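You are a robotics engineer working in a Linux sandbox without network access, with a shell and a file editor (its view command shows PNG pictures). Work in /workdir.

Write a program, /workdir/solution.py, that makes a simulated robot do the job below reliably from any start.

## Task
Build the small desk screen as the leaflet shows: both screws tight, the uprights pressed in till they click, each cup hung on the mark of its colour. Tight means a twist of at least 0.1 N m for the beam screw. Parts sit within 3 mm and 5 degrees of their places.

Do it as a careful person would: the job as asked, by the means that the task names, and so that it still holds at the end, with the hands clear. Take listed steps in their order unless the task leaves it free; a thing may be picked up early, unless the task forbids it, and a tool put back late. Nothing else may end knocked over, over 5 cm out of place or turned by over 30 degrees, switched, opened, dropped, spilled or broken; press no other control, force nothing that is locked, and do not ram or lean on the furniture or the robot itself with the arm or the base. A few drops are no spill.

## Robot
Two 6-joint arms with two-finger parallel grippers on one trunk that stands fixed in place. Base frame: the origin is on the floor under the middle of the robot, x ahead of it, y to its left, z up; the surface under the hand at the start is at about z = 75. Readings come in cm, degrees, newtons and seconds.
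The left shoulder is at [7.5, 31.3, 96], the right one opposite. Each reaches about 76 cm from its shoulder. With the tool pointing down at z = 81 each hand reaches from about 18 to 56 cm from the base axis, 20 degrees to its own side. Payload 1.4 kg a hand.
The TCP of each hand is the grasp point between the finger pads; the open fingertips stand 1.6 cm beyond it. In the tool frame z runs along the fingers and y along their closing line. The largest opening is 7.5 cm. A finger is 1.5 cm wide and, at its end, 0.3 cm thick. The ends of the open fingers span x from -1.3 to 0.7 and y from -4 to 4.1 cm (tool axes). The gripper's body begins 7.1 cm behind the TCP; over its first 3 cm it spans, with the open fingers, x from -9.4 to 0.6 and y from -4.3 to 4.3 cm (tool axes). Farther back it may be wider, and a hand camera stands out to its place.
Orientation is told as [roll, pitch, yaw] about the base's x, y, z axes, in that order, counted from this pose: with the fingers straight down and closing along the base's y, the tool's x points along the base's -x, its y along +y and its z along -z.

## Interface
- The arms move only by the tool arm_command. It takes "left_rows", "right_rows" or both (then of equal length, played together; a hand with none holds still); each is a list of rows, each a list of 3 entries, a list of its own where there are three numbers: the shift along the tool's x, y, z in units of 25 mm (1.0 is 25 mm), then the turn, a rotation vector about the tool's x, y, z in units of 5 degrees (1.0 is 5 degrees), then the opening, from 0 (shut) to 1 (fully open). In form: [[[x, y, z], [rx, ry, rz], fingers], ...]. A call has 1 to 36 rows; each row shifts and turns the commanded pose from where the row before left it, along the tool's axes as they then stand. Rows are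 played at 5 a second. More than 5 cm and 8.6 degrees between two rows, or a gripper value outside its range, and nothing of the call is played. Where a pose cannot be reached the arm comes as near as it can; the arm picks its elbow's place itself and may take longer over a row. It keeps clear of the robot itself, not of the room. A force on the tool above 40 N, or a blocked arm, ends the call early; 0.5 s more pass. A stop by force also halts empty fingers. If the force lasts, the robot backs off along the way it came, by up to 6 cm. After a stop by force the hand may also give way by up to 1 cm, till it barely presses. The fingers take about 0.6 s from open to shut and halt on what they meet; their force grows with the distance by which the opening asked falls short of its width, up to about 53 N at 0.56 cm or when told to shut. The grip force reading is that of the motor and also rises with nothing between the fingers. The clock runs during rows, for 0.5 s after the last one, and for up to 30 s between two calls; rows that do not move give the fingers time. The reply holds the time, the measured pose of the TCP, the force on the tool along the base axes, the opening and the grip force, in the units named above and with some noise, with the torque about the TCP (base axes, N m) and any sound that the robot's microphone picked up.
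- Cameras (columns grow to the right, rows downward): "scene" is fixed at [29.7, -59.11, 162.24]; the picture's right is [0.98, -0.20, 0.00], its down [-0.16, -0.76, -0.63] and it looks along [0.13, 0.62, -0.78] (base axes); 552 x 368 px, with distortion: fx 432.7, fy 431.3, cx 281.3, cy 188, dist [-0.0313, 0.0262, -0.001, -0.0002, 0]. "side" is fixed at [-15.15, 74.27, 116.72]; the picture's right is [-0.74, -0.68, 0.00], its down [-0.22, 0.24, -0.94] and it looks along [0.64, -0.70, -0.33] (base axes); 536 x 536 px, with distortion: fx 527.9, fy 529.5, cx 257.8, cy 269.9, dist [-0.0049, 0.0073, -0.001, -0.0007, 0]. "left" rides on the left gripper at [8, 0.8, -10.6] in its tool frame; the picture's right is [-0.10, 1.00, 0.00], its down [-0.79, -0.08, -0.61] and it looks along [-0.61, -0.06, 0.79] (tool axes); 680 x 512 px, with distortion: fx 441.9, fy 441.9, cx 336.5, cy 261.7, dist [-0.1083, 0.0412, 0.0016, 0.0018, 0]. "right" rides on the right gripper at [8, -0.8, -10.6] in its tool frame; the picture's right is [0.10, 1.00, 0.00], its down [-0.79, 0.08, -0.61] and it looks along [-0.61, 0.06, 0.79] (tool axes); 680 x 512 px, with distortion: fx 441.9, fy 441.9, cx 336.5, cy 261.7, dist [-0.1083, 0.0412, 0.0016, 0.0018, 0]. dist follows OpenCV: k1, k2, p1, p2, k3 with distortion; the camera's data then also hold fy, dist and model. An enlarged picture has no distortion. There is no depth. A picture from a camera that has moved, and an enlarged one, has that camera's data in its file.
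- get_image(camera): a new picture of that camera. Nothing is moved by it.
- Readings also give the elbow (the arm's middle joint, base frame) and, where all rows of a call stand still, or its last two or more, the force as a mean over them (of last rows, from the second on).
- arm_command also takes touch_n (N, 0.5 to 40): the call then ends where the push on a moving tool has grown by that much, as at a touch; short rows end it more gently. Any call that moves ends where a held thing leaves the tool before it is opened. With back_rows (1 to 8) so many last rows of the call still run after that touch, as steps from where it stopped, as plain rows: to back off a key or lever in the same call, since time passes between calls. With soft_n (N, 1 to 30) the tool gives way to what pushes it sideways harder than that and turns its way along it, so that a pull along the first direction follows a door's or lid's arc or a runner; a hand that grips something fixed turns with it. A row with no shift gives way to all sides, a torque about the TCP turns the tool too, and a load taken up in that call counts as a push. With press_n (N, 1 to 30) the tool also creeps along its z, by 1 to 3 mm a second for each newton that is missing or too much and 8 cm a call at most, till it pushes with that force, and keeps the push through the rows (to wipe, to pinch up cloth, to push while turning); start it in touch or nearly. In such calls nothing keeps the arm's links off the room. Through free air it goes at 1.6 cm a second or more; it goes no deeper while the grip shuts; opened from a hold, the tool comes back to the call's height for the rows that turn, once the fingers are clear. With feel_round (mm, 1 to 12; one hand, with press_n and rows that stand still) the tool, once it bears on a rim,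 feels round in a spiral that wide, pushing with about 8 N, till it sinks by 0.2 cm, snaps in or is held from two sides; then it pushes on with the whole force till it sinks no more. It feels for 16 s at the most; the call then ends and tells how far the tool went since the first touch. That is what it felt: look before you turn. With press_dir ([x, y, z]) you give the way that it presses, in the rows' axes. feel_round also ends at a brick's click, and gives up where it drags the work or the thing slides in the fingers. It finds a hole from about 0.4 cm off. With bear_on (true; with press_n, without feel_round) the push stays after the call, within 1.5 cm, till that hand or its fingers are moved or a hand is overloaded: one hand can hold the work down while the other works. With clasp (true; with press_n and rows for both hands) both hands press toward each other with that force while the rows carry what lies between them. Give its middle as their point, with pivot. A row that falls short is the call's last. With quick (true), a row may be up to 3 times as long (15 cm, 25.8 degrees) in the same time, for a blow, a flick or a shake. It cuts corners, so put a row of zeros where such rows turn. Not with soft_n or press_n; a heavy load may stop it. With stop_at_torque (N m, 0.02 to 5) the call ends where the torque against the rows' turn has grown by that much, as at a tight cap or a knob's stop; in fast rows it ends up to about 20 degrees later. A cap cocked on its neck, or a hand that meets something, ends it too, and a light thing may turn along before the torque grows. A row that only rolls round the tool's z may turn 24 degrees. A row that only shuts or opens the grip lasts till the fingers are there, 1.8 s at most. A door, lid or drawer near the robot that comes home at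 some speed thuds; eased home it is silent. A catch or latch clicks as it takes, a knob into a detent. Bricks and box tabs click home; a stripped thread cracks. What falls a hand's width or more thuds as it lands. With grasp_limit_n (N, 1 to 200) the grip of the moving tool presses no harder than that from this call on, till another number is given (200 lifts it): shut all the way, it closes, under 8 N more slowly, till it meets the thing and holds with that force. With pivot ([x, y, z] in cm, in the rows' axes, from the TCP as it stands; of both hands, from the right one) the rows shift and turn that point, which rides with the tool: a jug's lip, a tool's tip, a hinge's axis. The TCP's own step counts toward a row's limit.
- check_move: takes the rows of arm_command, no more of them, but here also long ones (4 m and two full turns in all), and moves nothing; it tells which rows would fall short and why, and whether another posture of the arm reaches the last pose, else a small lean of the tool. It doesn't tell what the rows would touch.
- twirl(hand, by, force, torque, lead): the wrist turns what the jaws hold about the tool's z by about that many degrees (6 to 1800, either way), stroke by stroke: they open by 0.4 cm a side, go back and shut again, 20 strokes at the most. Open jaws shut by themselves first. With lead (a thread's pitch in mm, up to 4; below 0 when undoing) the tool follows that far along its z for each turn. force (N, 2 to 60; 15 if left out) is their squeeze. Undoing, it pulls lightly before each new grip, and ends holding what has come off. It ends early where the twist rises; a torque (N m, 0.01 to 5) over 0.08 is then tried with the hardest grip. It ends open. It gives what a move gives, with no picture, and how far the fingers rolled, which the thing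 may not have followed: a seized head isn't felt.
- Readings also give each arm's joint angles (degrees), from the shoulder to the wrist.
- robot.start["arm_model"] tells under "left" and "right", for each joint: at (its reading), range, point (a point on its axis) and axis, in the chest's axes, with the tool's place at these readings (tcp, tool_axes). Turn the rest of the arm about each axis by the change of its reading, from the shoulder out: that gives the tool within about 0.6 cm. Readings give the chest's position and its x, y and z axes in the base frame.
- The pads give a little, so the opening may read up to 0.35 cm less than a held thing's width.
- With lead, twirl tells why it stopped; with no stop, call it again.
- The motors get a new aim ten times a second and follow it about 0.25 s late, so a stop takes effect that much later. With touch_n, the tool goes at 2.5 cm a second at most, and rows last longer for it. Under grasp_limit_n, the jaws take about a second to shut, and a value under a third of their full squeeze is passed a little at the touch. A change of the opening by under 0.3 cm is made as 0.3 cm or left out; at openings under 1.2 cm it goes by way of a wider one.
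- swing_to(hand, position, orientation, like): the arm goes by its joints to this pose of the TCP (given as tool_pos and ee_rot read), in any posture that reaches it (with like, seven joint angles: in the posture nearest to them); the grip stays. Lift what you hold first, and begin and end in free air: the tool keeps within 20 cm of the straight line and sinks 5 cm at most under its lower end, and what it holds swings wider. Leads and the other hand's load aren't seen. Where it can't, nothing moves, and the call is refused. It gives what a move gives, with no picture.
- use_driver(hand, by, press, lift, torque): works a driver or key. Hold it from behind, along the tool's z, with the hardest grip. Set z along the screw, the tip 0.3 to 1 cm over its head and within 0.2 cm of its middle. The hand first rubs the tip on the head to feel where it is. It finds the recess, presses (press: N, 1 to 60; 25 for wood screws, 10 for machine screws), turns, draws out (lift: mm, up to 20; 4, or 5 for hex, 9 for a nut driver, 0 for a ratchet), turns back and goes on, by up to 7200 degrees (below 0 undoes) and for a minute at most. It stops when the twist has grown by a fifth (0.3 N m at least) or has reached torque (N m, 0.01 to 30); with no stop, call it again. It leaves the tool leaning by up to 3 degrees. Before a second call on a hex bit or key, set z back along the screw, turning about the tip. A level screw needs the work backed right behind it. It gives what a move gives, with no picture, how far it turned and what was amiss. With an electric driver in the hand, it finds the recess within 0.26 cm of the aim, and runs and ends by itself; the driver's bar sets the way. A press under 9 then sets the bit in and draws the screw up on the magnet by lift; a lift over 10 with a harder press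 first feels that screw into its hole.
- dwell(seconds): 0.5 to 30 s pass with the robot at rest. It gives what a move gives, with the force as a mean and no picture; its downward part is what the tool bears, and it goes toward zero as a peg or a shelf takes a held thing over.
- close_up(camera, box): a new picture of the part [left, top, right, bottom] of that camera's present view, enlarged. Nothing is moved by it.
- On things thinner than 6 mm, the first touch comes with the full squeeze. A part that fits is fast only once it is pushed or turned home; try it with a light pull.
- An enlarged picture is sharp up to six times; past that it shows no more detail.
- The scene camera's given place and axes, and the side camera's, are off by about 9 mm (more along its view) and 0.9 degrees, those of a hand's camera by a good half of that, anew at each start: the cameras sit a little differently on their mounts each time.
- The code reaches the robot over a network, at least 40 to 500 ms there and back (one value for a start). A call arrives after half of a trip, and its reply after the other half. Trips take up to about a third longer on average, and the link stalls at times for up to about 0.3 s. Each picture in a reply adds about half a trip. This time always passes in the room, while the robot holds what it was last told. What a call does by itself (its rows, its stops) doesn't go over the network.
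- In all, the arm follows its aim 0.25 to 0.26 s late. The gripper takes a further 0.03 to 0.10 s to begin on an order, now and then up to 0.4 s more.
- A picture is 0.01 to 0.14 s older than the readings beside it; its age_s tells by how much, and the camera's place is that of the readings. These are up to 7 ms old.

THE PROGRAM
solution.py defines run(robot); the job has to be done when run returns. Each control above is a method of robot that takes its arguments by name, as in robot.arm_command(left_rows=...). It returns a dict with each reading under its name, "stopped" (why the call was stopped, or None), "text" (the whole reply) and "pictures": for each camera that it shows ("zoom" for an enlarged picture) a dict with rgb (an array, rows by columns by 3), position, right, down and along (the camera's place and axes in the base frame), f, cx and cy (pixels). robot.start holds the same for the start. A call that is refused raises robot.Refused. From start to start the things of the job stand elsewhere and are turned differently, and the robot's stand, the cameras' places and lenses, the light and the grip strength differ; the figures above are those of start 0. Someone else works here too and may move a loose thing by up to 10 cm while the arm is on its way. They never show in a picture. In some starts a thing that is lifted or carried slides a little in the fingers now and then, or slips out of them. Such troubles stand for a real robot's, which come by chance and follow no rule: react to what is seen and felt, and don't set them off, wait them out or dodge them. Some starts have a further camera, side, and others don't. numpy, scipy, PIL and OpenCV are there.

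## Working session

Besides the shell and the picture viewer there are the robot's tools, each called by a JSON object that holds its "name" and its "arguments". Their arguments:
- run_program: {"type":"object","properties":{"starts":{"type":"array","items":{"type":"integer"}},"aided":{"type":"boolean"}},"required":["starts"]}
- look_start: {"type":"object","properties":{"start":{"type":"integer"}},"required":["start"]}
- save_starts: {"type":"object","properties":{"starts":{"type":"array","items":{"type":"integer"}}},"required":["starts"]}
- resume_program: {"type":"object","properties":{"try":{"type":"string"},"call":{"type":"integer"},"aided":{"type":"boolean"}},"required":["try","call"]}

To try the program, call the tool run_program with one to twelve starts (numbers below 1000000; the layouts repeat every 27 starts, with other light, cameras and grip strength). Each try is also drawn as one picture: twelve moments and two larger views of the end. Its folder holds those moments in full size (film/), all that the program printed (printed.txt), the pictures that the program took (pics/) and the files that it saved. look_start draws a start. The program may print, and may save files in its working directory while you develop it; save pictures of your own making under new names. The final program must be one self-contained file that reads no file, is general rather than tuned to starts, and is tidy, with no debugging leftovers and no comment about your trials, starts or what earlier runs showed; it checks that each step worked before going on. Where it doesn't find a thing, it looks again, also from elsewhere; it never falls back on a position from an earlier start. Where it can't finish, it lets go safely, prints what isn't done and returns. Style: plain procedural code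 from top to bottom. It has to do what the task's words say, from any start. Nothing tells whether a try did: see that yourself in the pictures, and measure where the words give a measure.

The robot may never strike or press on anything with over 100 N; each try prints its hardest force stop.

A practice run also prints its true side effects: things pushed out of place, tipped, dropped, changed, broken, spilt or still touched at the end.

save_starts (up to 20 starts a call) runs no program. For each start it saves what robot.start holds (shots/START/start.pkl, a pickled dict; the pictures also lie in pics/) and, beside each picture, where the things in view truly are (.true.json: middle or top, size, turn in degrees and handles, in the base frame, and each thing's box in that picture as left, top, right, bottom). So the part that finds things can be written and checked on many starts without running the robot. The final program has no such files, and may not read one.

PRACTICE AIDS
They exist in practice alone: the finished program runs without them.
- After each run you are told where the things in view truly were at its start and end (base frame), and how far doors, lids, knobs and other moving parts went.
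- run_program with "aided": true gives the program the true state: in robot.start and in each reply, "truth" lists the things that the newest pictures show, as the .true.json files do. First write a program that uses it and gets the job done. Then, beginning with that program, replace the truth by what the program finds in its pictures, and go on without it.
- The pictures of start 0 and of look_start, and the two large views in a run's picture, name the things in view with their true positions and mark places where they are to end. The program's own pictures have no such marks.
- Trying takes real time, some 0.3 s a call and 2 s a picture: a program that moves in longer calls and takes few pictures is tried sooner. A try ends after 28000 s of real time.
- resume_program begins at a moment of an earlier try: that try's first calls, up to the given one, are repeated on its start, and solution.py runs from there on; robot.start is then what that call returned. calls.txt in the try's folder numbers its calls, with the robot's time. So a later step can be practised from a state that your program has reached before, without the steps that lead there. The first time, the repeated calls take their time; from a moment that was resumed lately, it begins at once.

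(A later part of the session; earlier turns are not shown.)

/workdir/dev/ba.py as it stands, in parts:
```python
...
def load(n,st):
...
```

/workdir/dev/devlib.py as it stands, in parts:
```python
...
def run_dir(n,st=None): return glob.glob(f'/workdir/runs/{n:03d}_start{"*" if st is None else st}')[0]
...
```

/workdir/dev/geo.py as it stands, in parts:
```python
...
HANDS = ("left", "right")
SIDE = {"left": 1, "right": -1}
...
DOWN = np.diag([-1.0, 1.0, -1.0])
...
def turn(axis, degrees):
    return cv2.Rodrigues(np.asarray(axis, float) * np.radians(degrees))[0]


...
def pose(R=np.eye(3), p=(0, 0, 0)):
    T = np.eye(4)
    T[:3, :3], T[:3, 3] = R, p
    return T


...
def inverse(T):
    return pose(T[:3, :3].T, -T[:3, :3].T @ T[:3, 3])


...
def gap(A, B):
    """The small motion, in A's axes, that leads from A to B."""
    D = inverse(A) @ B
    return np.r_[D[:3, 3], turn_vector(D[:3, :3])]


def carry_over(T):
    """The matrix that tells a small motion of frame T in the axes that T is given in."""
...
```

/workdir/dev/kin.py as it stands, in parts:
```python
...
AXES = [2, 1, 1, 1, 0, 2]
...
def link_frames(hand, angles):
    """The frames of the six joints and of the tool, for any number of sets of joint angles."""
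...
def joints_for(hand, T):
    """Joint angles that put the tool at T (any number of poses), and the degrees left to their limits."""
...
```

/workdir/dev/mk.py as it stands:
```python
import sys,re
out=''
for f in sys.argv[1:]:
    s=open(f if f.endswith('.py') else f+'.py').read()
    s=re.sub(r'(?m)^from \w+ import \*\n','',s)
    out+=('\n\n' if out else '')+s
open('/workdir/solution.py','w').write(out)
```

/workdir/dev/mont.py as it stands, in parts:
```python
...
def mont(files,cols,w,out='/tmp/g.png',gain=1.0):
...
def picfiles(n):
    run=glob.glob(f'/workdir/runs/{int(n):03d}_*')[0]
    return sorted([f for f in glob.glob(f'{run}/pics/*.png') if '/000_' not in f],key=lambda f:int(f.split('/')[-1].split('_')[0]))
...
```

```bash
cd /workdir/dev; cat > t.py <<'E'
from devlib import *
from kin import *
def Tread(r,h):
    a=r[h+'_ee_rot']; return pose(turn(Z,a[2])@turn(Y,a[1])@turn(X,a[0])@DOWN,r[h+'_tool_pos'])
def jac(h,q):
    F=link_frames(h,q); return np.array([np.r_[np.cross(f[:3,a],F[-1][:3,3]-f[:3,3])/100,f[:3,a]] for f,a in zip(F,AXES)]).T
for st in(0,1):
  L=pickle.load(open(run_dir(10,st)+'/log.pkl','rb'))
  for h in HANDS:
    E=[];TT=[]
    for tag,c,r in L:
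        s=SIDE[h]; q=r[h+'_joint angles']; q=np.array([-s*q[0],q[1],q[3],q[4],s*(q[5]-90),s*q[6]]); q2=joints_for(h,Tread(r,h))[0]
        tau=jac(h,q).T@np.r_[r[h+'_ft_force'],r[h+'_ft_torque']]
        E.append(c[h]-q2);TT.append(tau)
        if st==0 and h=='left' and tag[1]==1: print(tag,(c[h]-q2).round(2),tau.round(2))
    E=np.array(E);TT=np.array(TT)
    print(st,h,'slope',[np.polyfit(E[:,j],TT[:,j],1).round(2).tolist() for j in range(6)])
    for pi in range(3):
        e=E[pi*42-0:pi*42+42] if 0 else np.array([x for x,(t,_,_) in zip(E,L) if t[1]==pi and t[0]=='stair'])
        print('   up',e[7:9].mean(0).round(2),'down',e[23:25].mean(0).round(2))
E
python3 t.py
```

```text
('stair', 1, 1) [-0.05  1.06 -0.55 -0.31  0.83  0.71] [ 0.07 -0.13  0.71  0.9  -0.04 -0.09]
('stair', 1, 2) [ 0.    1.12 -0.26 -0.1   0.84  0.84] [-0.26  0.46  1.31  1.17 -0.14 -0.03]
('stair', 1, 3) [0.11 1.06 0.2  0.04 0.69 0.66] [ 0.19 -0.03  0.15  0.2   0.03 -0.08]
('stair', 1, 4) [0.2  1.11 0.38 0.32 0.44 0.48] [-0.26 -0.58 -0.37 -0.06 -0.15  0.01]
('stair', 1, 5) [0.16 1.19 0.49 0.73 0.7  0.71] [ 0.13 -0.03  0.35  0.41  0.08 -0.09]
('stair', 1, 6) [0.31 1.11 0.79 0.85 0.56 0.64] [-0.06 -0.87 -0.58 -0.11 -0.03 -0.05]
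('stair', 1, 7) [0.38 1.06 0.98 0.64 0.53 0.6 ] [-0.51 -0.44 -0.38 -0.18 -0.2  -0.02]
('stair', 1, 8) [0.37 1.14 0.31 0.68 0.64 0.6 ] [-0.36 -0.92 -0.71 -0.18 -0.11 -0.03]
('stair', 1, 9) [0.47 1.06 0.53 0.6  0.74 0.64] [-0.11 -0.48  0.15  0.44 -0.07 -0.06]
('stair', 1, 8) [0.41 0.82 0.04 0.3  0.46 0.38] [-0.76 -0.66 -0.74 -0.38 -0.32  0.01]
('stair', 1, 7) [ 0.27  0.48 -0.19 -0.11  0.36  0.29] [-0.27 -0.    0.19  0.24 -0.1   0.02]
('stair', 1, 6) [ 0.18  0.34 -0.65 -0.21  0.13  0.09] [ 0.28  0.87  1.08  0.64  0.09 -0.07]
('stair', 1, 5) [ 0.1   0.03 -0.82 -0.54 -0.08 -0.13] [-0.01  0.53  1.05  0.85 -0.01 -0.  ]
('stair', 1, 4) [ 0.13 -0.18 -0.96 -0.78 -0.33 -0.34] [ 0.23  0.92  1.21  0.78  0.07 -0.05]
('stair', 1, 3) [ 0.08 -0.46 -0.55 -0.99 -0.48 -0.51] [ 0.05  0.69  1.25  0.94 -0.01 -0.04]
('stair', 1, 2) [-0.03 -0.57 -0.99 -0.81 -0.57 -0.48] [ 0.24  0.92  1.26  0.85  0.11 -0.  ]
('stair', 1, 1) [-0.13 -0.83 -1.14 -0.93 -0.47 -0.57] [0.3  0.81 0.79 0.38 0.12 0.04]
('stair', 1, 0) [-0.1  -1.18 -0.59 -1.24 -0.76 -0.82] [-0.32  1.07  1.05  0.48 -0.14  0.06]
('stair', 1, -1) [-0.23 -1.38 -0.78 -1.15 -0.54 -0.77] [ 0.28  1.03  0.97  0.44  0.11 -0.01]
('stair', 1, -2) [-0.29 -1.58 -0.41 -1.   -0.72 -0.63] [ 0.01 -0.05 -0.36 -0.36  0.02  0.07]
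('stair', 1, -3) [-0.39 -1.74 -0.09 -0.98 -0.64 -0.65] [0.2  0.87 0.79 0.34 0.07 0.04]
('stair', 1, -4) [-0.3  -1.65 -0.29 -0.94 -0.7  -0.68] [ 0.46  0.4  -0.05 -0.3   0.16  0.06]
('stair', 1, -5) [-0.43 -1.59 -0.67 -0.94 -0.51 -0.72] [0.09 0.62 0.39 0.07 0.04 0.04]
('stair', 1, -6) [-0.39 -1.56 -0.72 -1.13 -0.83 -0.9 ] [ 0.25  0.48 -0.07 -0.37  0.14  0.04]
('stair', 1, -7) [-0.48 -1.43 -0.96 -1.03 -0.5  -0.6 ] [0.37 1.12 0.85 0.27 0.14 0.04]
('stair', 1, -6) [-0.41 -1.15 -0.72 -0.6  -0.05 -0.28] [ 0.06  0.37  0.1  -0.1   0.03  0.02]
('stair', 1, -5) [-0.3  -0.87 -0.48 -0.34  0.05 -0.09] [0.26 0.48 0.41 0.17 0.12 0.  ]
('stair', 1, -4) [-0.2  -0.65 -0.14 -0.11  0.19  0.03] [ 0.14  0.05 -0.32 -0.39  0.05 -0.02]
('stair', 1, -3) [-0.14 -0.35  0.02  0.23  0.37  0.18] [ 0.04 -0.1  -0.27 -0.25  0.01 -0.03]
('stair', 1, -2) [-0.03 -0.14  0.23  0.4   0.54  0.43] [ 0.41 -0.6  -1.36 -1.14  0.12 -0.03]
('stair', 1, -1) [0.07 0.15 0.25 0.66 0.53 0.52] [-0.19 -0.29 -0.33 -0.2  -0.09 -0.02]
('stair', 1, 0) [-0.03  0.26 -0.07  0.84  0.71  0.73] [-0.08 -0.77 -1.11 -0.77  0.01 -0.04]
('still', 1, 0) [-0.03  0.23 -0.22  0.71  0.66  0.7 ] [-0.3  -0.4  -0.85 -0.67 -0.12  0.  ]
('jump', 1, 0) [ 0.31  1.   -1.04 -1.12  0.91  0.89] [-0.05  0.91  1.88  1.59 -0.07 -0.1 ]
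('still', 1, 0) [ 0.25  0.96 -0.93 -0.91  0.82  0.72] [-0.21  0.97  1.95  1.63 -0.15 -0.05]
('jump', 1, 1) [-0.5  -1.63  0.92 -0.61  0.69  0.62] [-0.01 -0.86 -1.92 -1.57  0.03  0.03]
('still', 1, 0) [-0.47 -1.44  0.95 -0.73  0.65  0.61] [ 0.14 -0.83 -1.86 -1.52  0.06  0.01]
('jump', 1, 2) [ 0.45 -1.37  0.65  1.25 -1.26 -1.15] [-0.19 -0.47 -1.56 -1.49 -0.06  0.11]
('still', 1, 0) [ 0.38 -1.16  0.54  0.84 -0.47 -0.49] [-0.46 -0.88 -1.7  -1.34 -0.12  0.1 ]
('jump', 1, 3) [ 0.33  1.17  0.45  0.6  -0.49  0.89] [-0.32 -0.83 -0.7  -0.25 -0.1  -0.01]
('still', 1, 0) [ 0.36  1.2   0.29  0.62 -0.52  0.77] [-0.23 -0.93 -0.7  -0.18 -0.04 -0.01]
0 left slope [[-0.64, -0.02], [-0.28, 0.03], [-0.88, -0.06], [-0.17, -0.04], [-0.12, -0.01], [-0.03, 0.0]]
   up [0.27 0.83 0.49 0.75 0.6  0.54] down [-0.35 -0.93 -1.04 -0.63 -0.72 -0.66]
   up [0.42 1.1  0.42 0.64 0.69 0.62] down [-0.44 -1.49 -0.84 -1.08 -0.66 -0.75]
   up [0.47 0.71 0.88 0.51 0.93 0.58] down [-0.45 -1.18 -1.16 -0.65 -0.54 -0.56]
0 right slope [[-0.35, -0.0], [-0.32, 0.09], [-0.67, 0.04], [-0.14, 0.06], [-0.08, -0.0], [-0.05, -0.0]]
   up [0.24 0.85 0.69 0.63 0.68 0.71] down [-0.38 -1.15 -1.05 -0.72 -0.76 -0.42]
   up [0.35 1.04 0.86 0.82 0.5  0.5 ] down [-0.42 -1.47 -1.28 -0.76 -0.48 -0.48]
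   up [0.3  1.06 0.74 0.75 1.   0.56] down [-0.44 -1.27 -1.28 -0.48 -0.46 -0.43]
1 left slope [[-0.46, -0.01], [-0.22, 0.07], [-0.86, -0.09], [-0.17, -0.02], [-0.12, 0.0], [-0.03, 0.0]]
   up [0.23 0.74 0.66 0.52 0.56 0.47] down [-0.38 -0.77 -1.17 -0.61 -0.77 -0.57]
   up [0.33 1.16 0.37 0.84 0.74 0.63] down [-0.44 -1.17 -0.87 -0.89 -0.43 -0.44]
   up [0.29 0.8  0.77 0.75 0.76 0.58] down [-0.58 -1.31 -0.9  -0.69 -0.53 -0.35]
1 right slope [[-0.47, -0.02], [-0.22, 0.04], [-0.81, -0.02], [-0.07, 0.01], [-0.11, -0.01], [-0.05, 0.0]]
   up [0.41 0.78 0.64 0.66 0.68 0.74] down [-0.42 -1.11 -0.76 -0.69 -0.82 -0.58]
   up [0.5  1.09 0.42 0.84 0.62 0.67] down [-0.59 -1.64 -0.98 -0.75 -0.4  -0.56]
   up [0.4  1.29 0.5  0.58 0.8  0.61] down [-0.61 -1.46 -0.84 -0.69 -0.51 -0.53]
```

```bash
cd /workdir/dev; cat > t.py <<'E'
from devlib import *
from kin import *
def Tread(r,h):
    a=r[h+'_ee_rot']; return pose(turn(Z,a[2])@turn(Y,a[1])@turn(X,a[0])@DOWN,r[h+'_tool_pos'])
for st,h,pi in((0,'left',1),(1,'right',0),(1,'left',2)):
    L=pickle.load(open(run_dir(10,st)+'/log.pkl','rb')); q0=None; D=[]
    for tag,c,r in L:
        s=SIDE[h]; q=r[h+'_joint angles']; q=np.array([-s*q[0],q[1],q[3],q[4],s*(q[5]-90),s*q[6]]); q2=joints_for(h,Tread(r,h))[0]; D.append(q2-q)
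        if tag[1]==pi and tag[0]=='stair':
            if q0 is None: q0=c[h].round(1)
            print(tag[2],r['time'],(q-q0).round(1),(q2-q).round(2),gap(link_frames(h,c[h])[-1],Tread(r,h))[:3])
    print(np.mean(D,0),np.std(D,0))
E
python3 t.py
```

```text
1 46.0 [ 0.1 -1.1  0.5  0.3 -0.8 -0.6] [ 0.    0.    0.03 -0.03 -0.04 -0.06] [ 0.2  -0.05 -0.6 ]
2 46.8 [ 0.1 -0.9  0.5  0.3 -0.6 -0.6] [ 0.05 -0.01  0.04  0.   -0.05  0.01] [-0.04 -0.11 -0.73]
3 47.6 [ 0.1 -0.7  0.5  0.3 -0.2 -0.2] [ 0.04  0.11 -0.12  0.12 -0.09 -0.01] [-0.29 -0.2  -0.85]
4 48.6 [ 0.1 -0.4  0.5  0.3  0.2  0.2] [ 0.04 -0.    0.    0.09 -0.04 -0.04] [-0.5  -0.24 -0.94]
5 49.4 [ 0.3 -0.2  0.6  0.3  0.2  0.2] [-0.01 -0.02  0.08 -0.07 -0.1  -0.06] [-0.73 -0.3  -1.01]
6 50.2 [0.2 0.1 0.6 0.4 0.4 0.4] [ 0.04  0.01  0.09 -0.04  0.04  0.01] [-0.88 -0.4  -1.06]
7 51.0 [0.3 0.4 0.7 0.8 0.6 0.6] [-0.03  0.    0.1   0.02  0.07  0.05] [-0.86 -0.44 -1.12]
8 51.9 [0.4 0.5 1.9 0.9 0.7 0.8] [-0.02  0.07 -0.13  0.13  0.06  0.05] [-0.56 -0.43 -0.92]
9 52.7 [0.4 0.8 1.9 1.3 0.9 1. ] [-0.02  0.11 -0.05  0.06 -0.04  0.01] [-0.59 -0.53 -0.95]
8 53.5 [0.4 0.9 1.9 1.5 0.9 1. ] [-0.06 -0.01  0.14 -0.09  0.04  0.07] [-0.22 -0.4  -0.62]
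7 54.3 [0.4 0.9 2.1 1.5 0.9 1. ] [-0.02  0.09 -0.14  0.07 -0.06 -0.04] [ 0.1  -0.24 -0.31]
6 55.1 [0.4 0.9 2.1 1.5 0.9 1. ] [-0.03 -0.02  0.02 -0.08 -0.04 -0.04] [ 0.37 -0.09 -0.04]
5 55.9 [0.4 0.9 2.  1.5 0.9 0.9] [-0.05  0.03 -0.   -0.01 -0.03  0.08] [0.63 0.03 0.22]
4 56.6 [0.3 0.9 1.9 1.5 0.8 0.9] [-0.08 -0.   -0.06 -0.01  0.12  0.09] [0.84 0.08 0.39]
3 57.4 [0.2 0.9 1.2 1.5 0.8 0.9] [-0.03  0.03 -0.07 -0.05  0.08  0.06] [0.77 0.14 0.44]
2 58.3 [0.2 0.9 1.  1.2 0.8 0.7] [-0.02 -0.12  0.27 -0.18 -0.03  0.03] [0.93 0.25 0.69]
1 59.1 [0.1 0.9 1.  1.  0.5 0.7] [ 0.08 -0.11  0.12 -0.11 -0.03 -0.08] [1.12 0.3  0.91]
0 60.0 [0.1 0.8 0.4 0.9 0.6 0.7] [-0.05  0.09 -0.13  0.04 -0.04 -0.03] [1.05 0.33 0.95]
-1 60.8 [0.1 0.8 0.2 0.6 0.1 0.4] [-0.02  0.04 -0.04  0.01  0.03  0.02] [1.17 0.37 1.17]
-2 61.5 [ 0.   0.8 -0.5  0.2  0.1  0.1] [ 0.04 -0.01 -0.01  0.01  0.01 -0.02] [0.96 0.44 1.21]
-3 62.3 [ 0.   0.7 -1.1 -0.1 -0.2 -0.1] [ 0.04 -0.   -0.03  0.04  0.03  0.  ] [0.84 0.47 1.23]
-4 63.3 [-0.2  0.3 -1.2 -0.4 -0.2 -0.2] [ 0.05  0.06 -0.03  0.04 -0.1  -0.07] [0.91 0.43 1.24]
-5 64.1 [-0.2  0.  -1.2 -0.5 -0.6 -0.3] [ 0.08  0.05  0.05 -0.1  -0.09 -0.13] [1.1  0.5  1.32]
-6 64.9 [-0.2 -0.3 -1.4 -0.7 -0.6 -0.5] [-0.06  0.07 -0.    0.04  0.03  0.05] [1.2  0.57 1.31]
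-7 65.8 [-0.3 -0.7 -1.4 -1.1 -1.1 -1. ] [ 0.03  0.09 -0.06  0.08 -0.01  0.05] [1.26 0.58 1.3 ]
-6 66.6 [-0.3 -0.7 -1.4 -1.2 -1.3 -1. ] [ 0.06  0.07 -0.    0.01 -0.06 -0.07] [0.9  0.38 1.06]
-5 67.4 [-0.3 -0.7 -1.4 -1.2 -1.2 -1. ] [ 0.04  0.04  0.06 -0.01 -0.05 -0.06] [0.59 0.24 0.79]
-4 68.2 [-0.3 -0.6 -1.4 -1.2 -1.2 -1. ] [ 0.05 -0.04  0.02  0.01  0.    0.02] [0.27 0.1  0.53]
-3 69.0 [-0.2 -0.6 -1.4 -1.2 -1.2 -0.9] [-0.01 -0.08  0.16 -0.08  0.03 -0.03] [-0.01 -0.01  0.27]
-2 69.7 [-0.2 -0.6 -1.2 -1.1 -1.1 -0.9] [-0.02 -0.05  0.05 -0.09 -0.05 -0.08] [-0.22 -0.15  0.04]
-1 70.5 [-0.2 -0.6 -1.  -1.1 -0.9 -0.9] [-0.02 -0.08  0.13 -0.1  -0.03  0.02] [-0.4  -0.22 -0.16]
0 71.3 [ 0.  -0.6 -0.2 -1.1 -0.9 -0.9] [-0.02  0.05 -0.06 -0.03 -0.01  0.02] [-0.34 -0.18 -0.11]
[ 0.01  0.01 -0.01  0.    0.   -0.01] [0.04 0.05 0.07 0.06 0.05 0.05]
1 3.3 [-0.3  0.6 -0.8  0.  -0.1  0.5] [ 0.03  0.    0.01 -0.01 -0.01 -0.03] [-0.33 -0.17 -0.05]
2 4.1 [-0.3  0.6 -0.2  0.   0.   0.6] [-0.05  0.02 -0.03  0.02 -0.02 -0.05] [-0.31 -0.26 -0.03]
3 4.9 [-0.3  0.6 -0.1  0.1  0.   0.6] [ 0.08  0.01  0.03 -0.04 -0.02 -0.08] [-0.44 -0.3  -0.15]
4 5.8 [0.1 0.6 0.  0.1 0.  0.5] [ 0.03  0.06 -0.02  0.06 -0.02  0.07] [-0.6  -0.25 -0.3 ]
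5 6.6 [0.1 0.6 0.5 0.3 0.2 0.6] [ 0.06 -0.02  0.06 -0.03 -0.03 -0.07] [-0.52 -0.25 -0.3 ]
6 7.5 [0.1 0.6 1.  0.4 0.4 0.6] [ 0.05  0.13 -0.14  0.02 -0.04 -0.05] [-0.56 -0.28 -0.33]
7 8.3 [0.3 0.7 1.1 0.8 0.6 0.6] [-0.01 -0.07  0.02 -0.04 -0.05  0.01] [-0.51 -0.26 -0.46]
8 9.2 [0.3 0.8 1.6 1.  0.7 0.6] [-0.01 -0.03 -0.05 -0.01  0.04  0.01] [-0.46 -0.28 -0.44]
9 10.0 [0.4 1.3 1.6 1.4 0.9 0.9] [-0.01  0.05 -0.02 -0.01 -0.    0.  ] [-0.52 -0.3  -0.45]
8 10.9 [0.4 1.3 1.6 1.4 1.  1. ] [-0.01 -0.04  0.07 -0.1  -0.01  0.  ] [-0.31 -0.2  -0.26]
7 11.7 [0.3 1.3 1.6 1.4 1.  1. ] [ 0.03 -0.04  0.05 -0.08 -0.   -0.03] [-0.1  -0.14 -0.1 ]
6 12.6 [0.4 1.3 1.6 1.4 0.9 0.9] [ 0.01  0.    0.   -0.08  0.   -0.02] [ 0.1  -0.05  0.07]
5 13.4 [0.3 1.2 1.6 1.3 1.  0.9] [ 0.04  0.07 -0.02 -0.03 -0.09 -0.05] [0.29 0.01 0.23]
4 14.3 [0.3 1.2 1.6 1.3 0.9 0.9] [ 0.02  0.02 -0.04 -0.06  0.01 -0.02] [0.49 0.08 0.38]
3 15.1 [0.3 1.2 1.5 1.  0.8 0.9] [ 0.06  0.08 -0.02  0.07  0.01 -0.06] [0.61 0.14 0.55]
2 15.9 [0.2 1.2 1.3 0.7 0.7 0.7] [-0.03  0.02 -0.03  0.03  0.03  0.02] [0.61 0.14 0.65]
1 16.8 [0.2 1.1 0.9 0.6 0.7 0.7] [-0.04 -0.02 -0.02  0.05 -0.05 -0.07] [0.65 0.2  0.64]
0 17.7 [0.1 0.7 0.8 0.3 0.6 0.5] [-0.   -0.02  0.02  0.01  0.07  0.  ] [0.72 0.27 0.69]
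-1 18.6 [0.1 0.5 0.3 0.1 0.2 0.1] [ 0.05 -0.02  0.07 -0.04 -0.01  0.05] [0.65 0.26 0.66]
-2 19.4 [0.1 0.3 0.  0.  0.  0. ] [-0.02 -0.01  0.03 -0.01 -0.    0.02] [0.72 0.27 0.65]
-3 20.3 [ 0.1  0.1 -0.5 -0.2 -0.1 -0.1] [-0.06 -0.02  0.06 -0.04 -0.    0.06] [0.66 0.31 0.61]
-4 21.2 [-0.1  0.1 -0.8 -0.5 -0.3 -0.3] [ 0.   -0.01 -0.03  0.04 -0.   -0.  ] [0.63 0.31 0.67]
-5 22.2 [-0.2 -0.1 -1.4 -0.7 -0.4 -0.5] [-0.04 -0.05  0.03  0.02 -0.01 -0.06] [0.54 0.32 0.6 ]
-6 23.1 [-0.2 -0.8 -1.4 -1.1 -0.6 -0.8] [-0.04  0.04 -0.02 -0.02 -0.03 -0.06] [0.58 0.36 0.58]
-7 23.9 [-0.4 -0.8 -1.7 -1.3 -0.8 -1. ] [-0.01 -0.04  0.05 -0.    0.06  0.01] [0.64 0.36 0.66]
-6 24.9 [-0.4 -0.8 -1.7 -1.3 -1.  -1.2] [ 0.02 -0.01 -0.02  0.05  0.05  0.08] [0.39 0.24 0.46]
-5 25.7 [-0.4 -0.8 -1.7 -1.3 -0.9 -1.1] [ 0.02 -0.04  0.02  0.02 -0.05 -0.02] [0.16 0.16 0.3 ]
-4 26.6 [-0.4 -0.8 -1.7 -1.2 -0.9 -1.1] [-0.03  0.03 -0.03  0.01  0.06  0.03] [-0.06  0.08  0.12]
-3 27.4 [-0.2 -0.8 -1.7 -1.2 -0.9 -1.1] [ 0.01 -0.01  0.03 -0.01 -0.04 -0.01] [-0.27  0.07 -0.06]
-2 28.2 [-0.2 -0.8 -1.7 -1.2 -0.8 -1.1] [-0.05  0.04  0.    0.07 -0.04  0.05] [-0.47 -0.01 -0.24]
-1 29.1 [-0.1 -0.8 -1.6 -1.  -0.8 -1.1] [-0.07  0.07 -0.02  0.06 -0.03  0.07] [-0.58 -0.07 -0.4 ]
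0 29.9 [-0.3 -0.8 -1.1 -0.8 -0.7 -0.7] [-0.01  0.    0.01 -0.01  0.09  0.11] [-0.52 -0.17 -0.42]
[-0.    0.   -0.    0.   -0.   -0.01] [0.04 0.05 0.07 0.06 0.04 0.05]
1 95.0 [-0.3  0.9 -0.5  0.4 -0.7 -0.8] [-0.03 -0.03  0.07 -0.08  0.02 -0.01] [ 0.42 -0.22  0.21]
2 96.0 [-0.3  1.  -0.1  0.4 -0.4 -0.4] [ 0.   -0.07  0.09 -0.06 -0.08  0.01] [ 0.4  -0.3   0.13]
3 96.8 [-0.3  1.   0.   0.4 -0.4 -0.4] [ 0.03 -0.06 -0.01 -0.05  0.05 -0.  ] [ 0.21 -0.52 -0.13]
4 97.7 [-0.2  1.   0.   0.4 -0.2 -0.1] [-0.02 -0.03 -0.01  0.01  0.    0.05] [ 0.02 -0.74 -0.38]
5 98.5 [-0.1  1.   0.8  0.4 -0.   0.3] [ 0.02 -0.06  0.03 -0.02 -0.06 -0.11] [ 0.11 -0.63 -0.33]
6 99.4 [0.  1.  0.8 0.6 0.1 0.4] [ 0.02  0.01 -0.    0.05  0.02 -0.02] [-0.07 -0.74 -0.55]
7 100.2 [0.1 1.  1.3 0.8 0.3 0.7] [ 0.02 -0.06  0.03 -0.01 -0.05 -0.02] [-0.06 -0.7  -0.65]
8 101.1 [0.4 1.  1.4 1.  0.5 0.8] [ 0.02  0.13 -0.17  0.06 -0.03  0.02] [-0.34 -0.75 -0.78]
9 101.9 [0.4 1.  1.8 1.1 1.  0.9] [ 0.05  0.04 -0.02  0.11 -0.03  0.04] [-0.38 -0.65 -0.87]
8 102.8 [0.4 1.1 1.8 1.4 1.  0.9] [ 0.05 -0.03  0.05 -0.04  0.02 -0.06] [-0.18 -0.32 -0.55]
7 103.6 [0.4 1.  1.8 1.4 1.  0.9] [0.05 0.09 0.02 0.01 0.03 0.05] [-0.04 -0.08 -0.27]
6 104.5 [0.4 1.  1.8 1.4 1.  0.9] [-0.01  0.02  0.09 -0.1  -0.03 -0.03] [ 0.14  0.13 -0.03]
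5 105.4 [0.3 1.  1.8 1.3 1.  0.9] [-0.02  0.05  0.    0.06 -0.03 -0.02] [0.32 0.33 0.2 ]
4 106.3 [0.3 1.  1.8 1.2 0.9 0.9] [ 0.02  0.03  0.    0.03 -0.03 -0.02] [0.45 0.54 0.47]
3 107.2 [0.2 1.  1.2 1.2 0.9 0.9] [ 0.04 -0.03  0.07 -0.09  0.01 -0.09] [0.36 0.54 0.51]
2 108.1 [0.2 1.  1.2 1.1 0.6 0.6] [ 0.05 -0.02  0.01 -0.09 -0.   -0.06] [0.54 0.72 0.75]
1 109.2 [0.2 1.  0.9 0.9 0.3 0.4] [ 0.03  0.03 -0.04 -0.02  0.02 -0.  ] [0.61 0.76 0.9 ]
0 110.0 [0.2 0.9 0.8 0.6 0.2 0.3] [-0.01  0.08 -0.03  0.03 -0.01 -0.01] [0.71 0.87 1.11]
-1 110.9 [0.2 0.9 0.1 0.4 0.2 0.3] [-0.06  0.01 -0.08  0.06 -0.02 -0.02] [0.52 0.78 1.09]
-2 111.8 [0.  0.4 0.  0.1 0.1 0. ] [ 0.07  0.    0.02 -0.    0.01 -0.06] [0.51 0.9  1.06]
-3 112.6 [ 0.   0.   0.  -0.6 -0.3 -0.4] [ 0.05  0.07 -0.12  0.17  0.02  0.01] [0.5  0.87 1.09]
-4 113.6 [ 0.  -0.1 -0.2 -0.7 -0.7 -0.8] [ 0.03  0.03 -0.02  0.03 -0.01 -0.02] [0.64 0.98 1.22]
-5 114.4 [ 0.  -0.1 -1.2 -0.7 -0.7 -0.9] [ 0.02  0.06 -0.04 -0.01 -0.07  0.09] [0.38 0.83 1.17]
-6 115.2 [-0.2 -0.6 -1.2 -1.2 -0.8 -1. ] [ 0.01  0.03  0.02 -0.01  0.01 -0.08] [0.41 0.87 1.13]
-7 116.2 [-0.2 -0.6 -1.4 -1.2 -1.2 -1.3] [-0.    0.07 -0.08  0.05  0.02 -0.  ] [0.57 1.   1.29]
-6 117.1 [-0.3 -0.8 -1.4 -1.4 -1.1 -1.3] [-0.01 -0.02 -0.11  0.05 -0.04  0.08] [0.31 0.59 0.84]
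-5 117.9 [-0.3 -0.9 -1.4 -1.5 -1.1 -1.3] [-0.04  0.03 -0.02  0.07  0.06  0.09] [0.15 0.31 0.56]
-4 118.7 [-0.3 -0.8 -1.4 -1.4 -1.1 -1.3] [-0.03 -0.08  0.02 -0.06  0.05  0.08] [-0.01  0.05  0.3 ]
-3 119.6 [-0.3 -0.8 -1.4 -1.4 -1.  -1.2] [-0.04 -0.02 -0.06  0.04  0.01  0.02] [-0.16 -0.2   0.03]
-2 120.5 [-0.3 -0.8 -1.4 -1.4 -1.  -1.1] [-0.03  0.01 -0.07  0.05  0.04  0.01] [-0.32 -0.46 -0.25]
-1 121.3 [-0.2 -0.8 -1.4 -1.2 -1.  -0.8] [-0.01  0.03 -0.01  0.05 -0.02 -0.02] [-0.44 -0.6  -0.48]
0 122.3 [-0.2 -0.8 -0.6 -1.1 -0.8 -0.7] [ 0.06  0.05 -0.1   0.   -0.08 -0.08] [-0.35 -0.53 -0.47]
[-0.   -0.   -0.01  0.   -0.   -0.  ] [0.04 0.05 0.07 0.06 0.04 0.05]
```

```bash
cd /workdir/dev; cat > e1.py <<'E'
import pickle
LOG=[];CMD={};NOW={}
def rpy(R):
    M=R@DOWN; return np.degrees([np.arctan2(M[2,1],M[2,2]),-np.arcsin(M[2,0]),np.arctan2(M[1,0],M[0,0])])
def readq(r,h):
    a=r[h+'_ee_rot']; T=pose(turn(Z,a[2])@turn(Y,a[1])@turn(X,a[0])@DOWN,r[h+'_tool_pos'])
    s=SIDE[h]; q=r[h+'_joint angles']; q=np.array([-s*q[0],q[1],q[3],q[4],s*(q[5]-90),s*q[6]])
    F=link_frames(h,q); J=np.array([carry_over(inverse(F[-1])@f)[:,3+a] for f,a in zip(F,AXES)]).T
    W=1/np.array([.012]*3+[.05]*3)**2
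    return q+np.linalg.solve(J.T@(J*W[:,None])+np.eye(6)/0.04**2,J.T@(W*gap(F[-1],T)))
def run(robot):
    def go(paths,tag):
        rows={}
        for h in HANDS:
            rr=[]
            for q in paths[h]:
                d=gap(link_frames(h,CMD[h])[-1],link_frames(h,q)[-1]); CMD[h]=q
                rr.append([(d[:3]/2.5).tolist(),(d[3:]/5).tolist(),1])
            rows[h+'_rows']=rr
        r=robot.arm_command(**rows)
        for h in HANDS: NOW[h]=readq(r,h)
        LOG.append((tag,dict(CMD),dict(NOW),r['time']))
    E=np.array([0.4,1.1,0.9,0.7,0.6,0.6]); mid=np.array([0,-0.15,-0.15,0,0,0]); rng=np.random.default_rng(0)
    Q={}
    for h,T in(('left',pose(turn(Z,20)@turn(Y,-25)@DOWN,(38,8,96))),('right',pose(turn(Z,70)@DOWN,(44,-30,90)))):
        robot.swing_to(hand=h,position=T[:3,3].tolist(),orientation=rpy(T[:3,:3]).tolist()); Q[h]=CMD[h]=joints_for(h,T)[0]
    go({h:[Q[h]] for h in HANDS},('init',))
    for rep in range(2):
      for A in(1.0,1.2,1.4,1.6,1.8,2.1,2.5):
        for s in(1,-1):
            sg=s*(np.array([1,1,1,1,1,1]) if rep==0 else np.array([1,1,-1,1,-1,1]))
            for k in range(2):
                go({h:[NOW[h]+mid+sg*A*E,NOW[h]+mid] for h in HANDS},('pulse',A,sg))
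    for n in(2,5):
      for sg in(np.array([1,1,1,1,1,1]),np.array([-1,1,-1,-1,1,1])):
        for k in range(6):
            go({h:list(np.linspace(CMD[h],Q[h]-sg*(1.5+E),3)[1:])+list(np.linspace(Q[h]-sg*(1.5+E),Q[h]+sg*E,n+1)[1:]) for h in HANDS},('appr',n,sg))
            go({h:[NOW[h]+mid]*3 for h in HANDS},('relax',n,sg))
    for k in range(8):
        d=rng.normal(size=6)*0.5
        go({h:[Q[h]+d+mid+(-1)**i*E*a for i,a in enumerate(np.linspace(2.6,0.6,14))]+[Q[h]+d+mid] for h in HANDS},('dither',d))
    pickle.dump((Q,LOG),open('log.pkl','wb'))
E
python3 mk.py geo shapes see kin e1
```

```text
(no output)
```

{"name": "run_program", "arguments": {"starts": [2], "aided": true}}

```text
start 2: the program crashed; ended at 152 s after 108 calls; force stops 0; side effects: none; picture: runs/011_start2/film.png
truly, at the start (base frame, cm): screen foot middle [61.5, 7.0, 77.4], turned -90.0 degrees; round spacer middle [72.6, 29.4, 76.5], turned -151.0 degrees; round spacer middle [59.9, 32.9, 76.5], turned 162.0 degrees; short beam middle [40.9, -20.2, 76.2], turned -86.0 degrees; felt slat middle [34.2, 32.0, 77.8], turned -83.0 degrees; felt slat middle [38.0, 32.5, 77.8], turned -83.0 degrees; felt slat middle [30.4, 31.6, 77.8], turned -83.0 degrees; top rail middle [32.9, -6.9, 75.7], turned -94.0 degrees; pen cup middle [50.9, -9.2, 79.4], turned -81.0 degrees; clip cup middle [51.2, -18.2, 77.7], turned -94.0 degrees; note cup middle [51.1, -32.6, 78.4], turned -89.0 degrees; beam screw middle [49.5, 30.5, 77.2], turned 180.0 degrees; grooved upright middle [52.5, 40.0, 84.5], turned -90.0 degrees; beam screw middle [49.5, 26.5, 77.2], turned 180.0 degrees; grooved upright middle [52.5, 34.0, 84.5], turned -90.0 degrees; slat rest middle [34.2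, 32.0, 76.0], turned -83.0 degrees
truly, at the end (base frame, cm): screen foot middle [61.5, 7.0, 77.4], turned -90.0 degrees; round spacer middle [72.6, 29.4, 76.5], turned -151.0 degrees; round spacer middle [59.9, 32.9, 76.5], turned 162.0 degrees; short beam middle [40.9, -20.2, 76.2], turned -86.0 degrees; felt slat middle [34.2, 32.0, 77.8], turned -83.0 degrees; felt slat middle [38.0, 32.5, 77.8], turned -83.0 degrees; felt slat middle [30.4, 31.6, 77.8], turned -83.0 degrees; top rail middle [32.9, -6.9, 75.7], turned -94.0 degrees; pen cup middle [50.9, -9.2, 79.4], turned -81.0 degrees; clip cup middle [51.2, -18.2, 77.7], turned -94.0 degrees; note cup middle [51.1, -32.6, 78.4], turned -89.0 degrees; beam screw middle [49.5, 30.5, 77.2], turned 180.0 degrees; grooved upright middle [52.5, 40.0, 84.5], turned -90.0 degrees; beam screw middle [49.5, 26.5, 77.2], turned 180.0 degrees; grooved upright middle [52.5, 34.0, 84.5], turned -90.0 degrees; cross screwdriver middle [62.7, -22.7, 76.5], turned -84.0 degrees
Traceback (most recent call last):
  File "solution.py", line 421, in run
    go({h:[Q[h]+d+mid+(-1)**i*E*a for i,a in enumerate(np.linspace(2.6,0.6,14))]+[Q[h]+d+mid] for h in HANDS},('dither',d))
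    ~~^^^^^^^^^^^^^^^^^^^^^^^^^^^^^^^^^^^^^^^^^^^^^^^^^^^^^^^^^^^^^^^^^^^^^^^^^^^^^^^^^^^^^^^^^^^^^^^^^^^^^^^^^^^^^^^^^^^^^
  File "solution.py", line 400, in go
    r=robot.arm_command(**rows)
Refused: row 2 steps farther than a row can; nothing moved
```

```bash
cd /workdir/dev; cat > t.py <<'E'
from devlib import *
Q,L=pickle.load(open(run_dir(11)+'/log.pkl','rb'))
for i,(tag,c,q,t) in enumerate(L):
    if tag[0]=='pulse' and i%2==0: print(tag[:2],*[((q[h]-L[i-1][2][h])*tag[2]).round(2) for h in HANDS],round(t-L[i-1][3],1))
    if tag[0]=='appr': print(tag[:2],*[((q[h]-Q[h])*tag[2]).round(2) for h in HANDS],*[abs(L[i+1][2][h]-q[h]).max().round(2) for h in HANDS])
    if tag[0]=='dither': print(tag[0],*[(q[h]-Q[h]-tag[1]).round(2) for h in HANDS],round(t-L[i-1][3],1))
E
python3 t.py
```

```text
Traceback (most recent call last):
  File "/workdir/dev/t.py", line 2, in <module>
    Q,L=pickle.load(open(run_dir(11)+'/log.pkl','rb'))
                    ~~~~^^^^^^^^^^^^^^^^^^^^^^^^^^^^^
FileNotFoundError: [Errno 2] No such file or directory: '/workdir/runs/011_start2/log.pkl'
```

```bash
cd /workdir/dev; python3 - <<'E'
s=open('e1.py').read()
s=s.replace("np.linspace(2.6,0.6,14)","np.linspace(1.9,0.7,12)").replace("d=rng.normal(size=6)*0.5","pickle.dump((Q,LOG),open('log.pkl','wb')); d=rng.normal(size=6)*0.3").replace("(-1)**i*E*a","(-1)**i*E*a*[1,1,-1,1,1,1]")
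open('e1.py','w').write(s)
E
python3 mk.py geo shapes see kin e1; sed -i 's/run_dir(11)/run_dir(12)/' t.py
```

```text
(no output)
```

{"name": "run_program", "arguments": {"starts": [2], "aided": true}}

```text
start 2: the program ran to its end; ended at 179 s after 115 calls; force stops 0; side effects: none; picture: runs/012_start2/film.png
truly, at the start (base frame, cm): screen foot middle [61.5, 7.0, 77.4], turned -90.0 degrees; round spacer middle [72.6, 29.4, 76.5], turned -151.0 degrees; round spacer middle [59.9, 32.9, 76.5], turned 162.0 degrees; short beam middle [40.9, -20.2, 76.2], turned -86.0 degrees; felt slat middle [34.2, 32.0, 77.8], turned -83.0 degrees; felt slat middle [38.0, 32.5, 77.8], turned -83.0 degrees; felt slat middle [30.4, 31.6, 77.8], turned -83.0 degrees; top rail middle [32.9, -6.9, 75.7], turned -94.0 degrees; pen cup middle [50.9, -9.2, 79.4], turned -81.0 degrees; clip cup middle [51.2, -18.2, 77.7], turned -94.0 degrees; note cup middle [51.1, -32.6, 78.4], turned -89.0 degrees; beam screw middle [49.5, 30.5, 77.2], turned 180.0 degrees; grooved upright middle [52.5, 40.0, 84.5], turned -90.0 degrees; beam screw middle [49.5, 26.5, 77.2], turned 180.0 degrees; grooved upright middle [52.5, 34.0, 84.5], turned -90.0 degrees; slat rest middle [34.2, 32.0, 76.0], turned -83.0 degrees
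truly, at the end (base frame, cm): screen foot middle [61.5, 7.0, 77.4], turned -90.0 degrees; round spacer middle [72.6, 29.4, 76.5], turned -151.0 degrees; round spacer middle [59.9, 32.9, 76.5], turned 162.0 degrees; short beam middle [40.9, -20.2, 76.2], turned -86.0 degrees; felt slat middle [34.2, 32.0, 77.8], turned -83.0 degrees; felt slat middle [38.0, 32.5, 77.8], turned -83.0 degrees; felt slat middle [30.4, 31.6, 77.8], turned -83.0 degrees; top rail middle [32.9, -6.9, 75.7], turned -94.0 degrees; pen cup middle [50.9, -9.2, 79.4], turned -81.0 degrees; clip cup middle [51.2, -18.2, 77.7], turned -94.0 degrees; note cup middle [51.1, -32.6, 78.4], turned -89.0 degrees; beam screw middle [49.5, 30.5, 77.2], turned 180.0 degrees; grooved upright middle [52.5, 40.0, 84.5], turned -90.0 degrees; beam screw middle [49.5, 26.5, 77.2], turned 180.0 degrees; grooved upright middle [52.5, 34.0, 84.5], turned -90.0 degrees; cross screwdriver middle [62.7, -22.7, 76.5], turned -84.0 degrees
```

```bash
cd /workdir/dev; python3 t.py
```

```text
('pulse', 1.0) [-0.   -0.01 -0.01  0.    0.   -0.  ] [ 0.04  0.01 -0.01  0.09  0.01 -0.01] 1.2
('pulse', 1.0) [ 0.03  0.02  0.02 -0.01 -0.02 -0.01] [-0.    0.01  0.03  0.03  0.01  0.04] 1.2
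('pulse', 1.2) [-0.09 -0.02  0.    0.01  0.   -0.01] [ 0.   -0.    0.01  0.01  0.   -0.  ] 1.1
('pulse', 1.2) [ 0.02  0.05 -0.02  0.    0.01  0.03] [-0.    0.01  0.   -0.01  0.    0.  ] 1.2
('pulse', 1.4) [0.01 0.03 0.03 0.19 0.   0.03] [-0.01  0.    0.01  0.   -0.    0.  ] 1.2
('pulse', 1.4) [ 0.02  0.05 -0.02  0.04 -0.01  0.04] [-0.01  0.    0.09 -0.01  0.01  0.01] 1.2
('pulse', 1.6) [ 0.03  0.01 -0.    0.07  0.02  0.09] [ 0.01  0.02  0.01  0.13  0.   -0.  ] 1.2
('pulse', 1.6) [-0.01  0.01  0.02 -0.   -0.    0.01] [-0.01  0.    0.03  0.04  0.02  0.06] 1.1
('pulse', 1.8) [ 0.11  0.2  -0.03  0.29 -0.01  0.08] [ 0.11 -0.    0.17  0.   -0.    0.  ] 1.2
('pulse', 1.8) [ 0.1   0.02 -0.01 -0.02  0.   -0.04] [ 0.02  0.   -0.01  0.25  0.1   0.03] 1.2
('pulse', 2.1) [0.08 0.12 0.06 0.14 0.03 0.08] [0.03 0.09 0.1  0.11 0.02 0.03] 1.2
('pulse', 2.1) [-0.    0.    0.1   0.01 -0.02  0.02] [-0.03  0.01  0.25  0.14  0.11  0.01] 1.2
('pulse', 2.5) [-0.03  0.07  0.36  0.3   0.21  0.1 ] [-0.01  0.2   0.5   0.19  0.09  0.2 ] 1.2
('pulse', 2.5) [-0.05  0.37  0.07  0.23  0.1   0.19] [0.01 0.09 0.21 0.31 0.19 0.09] 1.2
('pulse', 1.0) [-0.05  0.02  0.05  0.03 -0.01  0.01] [ 0.02 -0.   -0.01  0.01 -0.01 -0.01] 1.1
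('pulse', 1.0) [ 0.01  0.03  0.02  0.02 -0.   -0.  ] [ 0.01  0.   -0.    0.03 -0.02 -0.  ] 1.2
('pulse', 1.2) [ 0.    0.    0.01  0.01 -0.01  0.1 ] [0.02 0.03 0.05 0.02 0.   0.03] 1.2
('pulse', 1.2) [ 0.02  0.01 -0.   -0.02  0.   -0.07] [-0.03 -0.    0.11  0.1  -0.01  0.01] 1.2
('pulse', 1.4) [ 0.03 -0.    0.01 -0.02  0.03  0.09] [ 0.   -0.01  0.   -0.03 -0.02 -0.  ] 1.2
('pulse', 1.4) [ 0.02  0.    0.01 -0.04  0.02 -0.08] [ 0.04 -0.02  0.02 -0.01  0.11  0.02] 1.2
('pulse', 1.6) [ 0.03 -0.    0.   -0.02  0.01  0.02] [ 0.01 -0.01  0.01  0.   -0.    0.09] 1.3
('pulse', 1.6) [-0.03 -0.02  0.21  0.1  -0.    0.04] [ 0.05  0.05  0.44  0.23  0.03 -0.01] 1.2
('pulse', 1.8) [0.04 0.   0.   0.   0.05 0.02] [0.04 0.01 0.01 0.01 0.12 0.13] 1.2
('pulse', 1.8) [ 0.06  0.12  0.34  0.2   0.03 -0.03] [ 0.    0.03  0.26  0.12  0.08 -0.  ] 1.2
('pulse', 2.1) [0.03 0.06 0.03 0.09 0.08 0.14] [-0.02  0.02  0.09  0.09  0.01  0.21] 1.2
('pulse', 2.1) [-0.01  0.33  0.48  0.29  0.01  0.12] [ 0.02  0.04  0.41  0.37  0.2  -0.01] 1.4
('pulse', 2.5) [0.02 0.2  0.2  0.21 0.16 0.12] [0.03 0.19 0.3  0.2  0.18 0.19] 1.2
('pulse', 2.5) [0.1  0.28 0.43 0.21 0.29 0.1 ] [0.16 0.18 0.6  0.37 0.22 0.02] 1.2
('appr', 2) [-0.06 -0.06  0.39 -0.33 -0.37 -0.15] [ 0.02 -0.27  0.7  -0.61 -0.21 -0.13] 0.37 0.42
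('appr', 2) [ 0.12 -0.35  0.66 -0.37 -0.28 -0.14] [-0.08 -0.    0.19 -0.18  0.06 -0.03] 0.19 0.34
('appr', 2) [ 0.04 -0.23  0.59 -0.37 -0.38 -0.05] [-0.01 -0.05  0.29 -0.21  0.11 -0.15] 0.41 0.29
('appr', 2) [-0.28 -0.32  0.35 -0.55 -0.2  -0.04] [-0.26 -0.05 -0.02 -0.12 -0.03 -0.13] 0.32 0.19
('appr', 2) [ 0.03 -0.47  0.48 -0.63 -0.38 -0.35] [-0.17  0.02 -0.01 -0.1  -0.03 -0.09] 0.19 0.25
('appr', 2) [-0.05 -0.16  0.97 -0.46 -0.15 -0.07] [ 0.02 -0.04  0.51 -0.1   0.09  0.08] 0.21 0.2
('appr', 2) [ 0.06 -0.25 -0.6  -0.14 -0.4  -0.05] [ 0.08 -0.24 -0.17  0.04 -0.08  0.08] 0.2 0.28
('appr', 2) [ 0.18 -0.12 -0.2  -0.34 -0.31 -0.25] [-0.09 -0.07 -0.17  0.12 -0.22 -0.21] 0.61 0.21
('appr', 2) [ 0.08 -0.15 -0.4  -0.18 -0.35 -0.28] [-0.01 -0.18 -0.25  0.13 -0.12 -0.22] 0.31 0.1
('appr', 2) [ 0.16 -0.36 -0.97  0.18 -0.26 -0.35] [ 0.05 -0.19 -0.27  0.02 -0.09  0.07] 0.27 0.11
('appr', 2) [ 0.04 -0.46 -0.85  0.08 -0.38 -0.28] [ 0.12 -0.24 -0.09  0.11 -0.01 -0.04] 0.41 0.24
('appr', 2) [ 0.35 -0.15 -0.45  0.18 -0.27 -0.07] [ 0.08  0.02 -0.2   0.1  -0.13  0.17] 0.29 0.17
('appr', 5) [-0.06 -0.07  0.37 -0.25 -0.4  -0.14] [-0.07  0.   -0.18  0.14  0.09  0.08] 0.22 0.24
('appr', 5) [-0.17 -0.06  0.39 -0.24 -0.29  0.03] [-0.11 -0.07  0.09 -0.12  0.01 -0.11] 0.16 0.28
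('appr', 5) [-0.06 -0.13  0.61 -0.33 -0.27  0.03] [ 0.14  0.32 -0.27  0.16 -0.21 -0.43] 0.17 0.23
('appr', 5) [ 0.03 -0.08  0.45 -0.29 -0.37 -0.13] [-0.11 -0.06  0.07 -0.03 -0.01 -0.01] 0.1 0.13
('appr', 5) [ 0.07 -0.09  0.46 -0.34 -0.35 -0.06] [-0.14  0.03 -0.23  0.1   0.11 -0.04] 0.22 0.13
('appr', 5) [-0.08 -0.07  0.48 -0.45 -0.27 -0.18] [-0.13  0.06 -0.1  -0.02  0.1  -0.  ] 0.09 0.1
('appr', 5) [-0.06 -0.38 -1.05  0.36 -0.38 -0.05] [ 0.08  0.05  0.31 -0.27 -0.06 -0.02] 0.12 0.29
('appr', 5) [ 0.1  -0.04 -0.5   0.06 -0.11 -0.05] [ 0.04 -0.13  0.14 -0.11 -0.13 -0.1 ] 0.28 0.08
('appr', 5) [-0.04 -0.35 -0.89  0.16 -0.48 -0.07] [ 0.06 -0.23 -0.17  0.05 -0.01 -0.13] 0.18 0.11
('appr', 5) [-0.01 -0.32 -0.84  0.35 -0.31 -0.05] [ 0.02  0.14  0.24 -0.24 -0.13 -0.05] 0.19 0.11
('appr', 5) [ 0.06 -0.06 -0.58 -0.05 -0.19  0.02] [ 0.1  -0.09 -0.05 -0.06 -0.01 -0.01] 0.24 0.12
('appr', 5) [-0.07 -0.01 -0.44 -0.04 -0.17 -0.13] [-0.05  0.34  0.62 -0.39 -0.07 -0.13] 0.2 0.18
dither [ 0.02 -0.06  0.25 -0.22 -0.   -0.08] [ 0.09  0.33 -0.45  0.32  0.08 -0.23] 3.4
dither [-0.09 -0.37  0.57  0.02  0.    0.04] [-0.14  0.03 -0.03  0.36  0.1  -0.05] 3.4
dither [ 0.14 -0.02  0.66 -0.1  -0.01  0.12] [ 0.21  0.31 -0.32  0.31  0.07  0.07] 3.4
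dither [-0.24 -0.43  0.41 -0.74  0.01 -0.05] [-0.22 -0.   -0.57 -0.02  0.09 -0.12] 3.4
dither [-0.17 -0.11  0.5   0.02 -0.05 -0.01] [-0.15  0.22 -0.31  0.45  0.06 -0.09] 3.4
dither [ 0.05 -0.08  0.33 -0.4  -0.22  0.12] [ 0.13  0.31 -0.37  0.1  -0.17 -0.09] 3.4
dither [ 0.04 -0.11  0.45 -0.5   0.2  -0.12] [ 0.1   0.26 -0.61  0.1   0.19 -0.38] 3.4
dither [-0.25 -0.35  0.57 -0.06 -0.42 -0.05] [-0.19 -0.01 -0.39  0.41 -0.33 -0.21] 3.4
```

```bash
cd /workdir/dev; python3 - <<'E'
import mont,glob
for n in(4,5,6):
    print(n,[(i,f.split('/')[-1][4]) for i,f in enumerate(mont.picfiles(n))].__len__())
fs=[f for n in(4,5,6) for f in mont.picfiles(n) if 'zoom' in f]
mont.mont(fs,8,240)
E
```

```text
4 30
5 31
6 5
```

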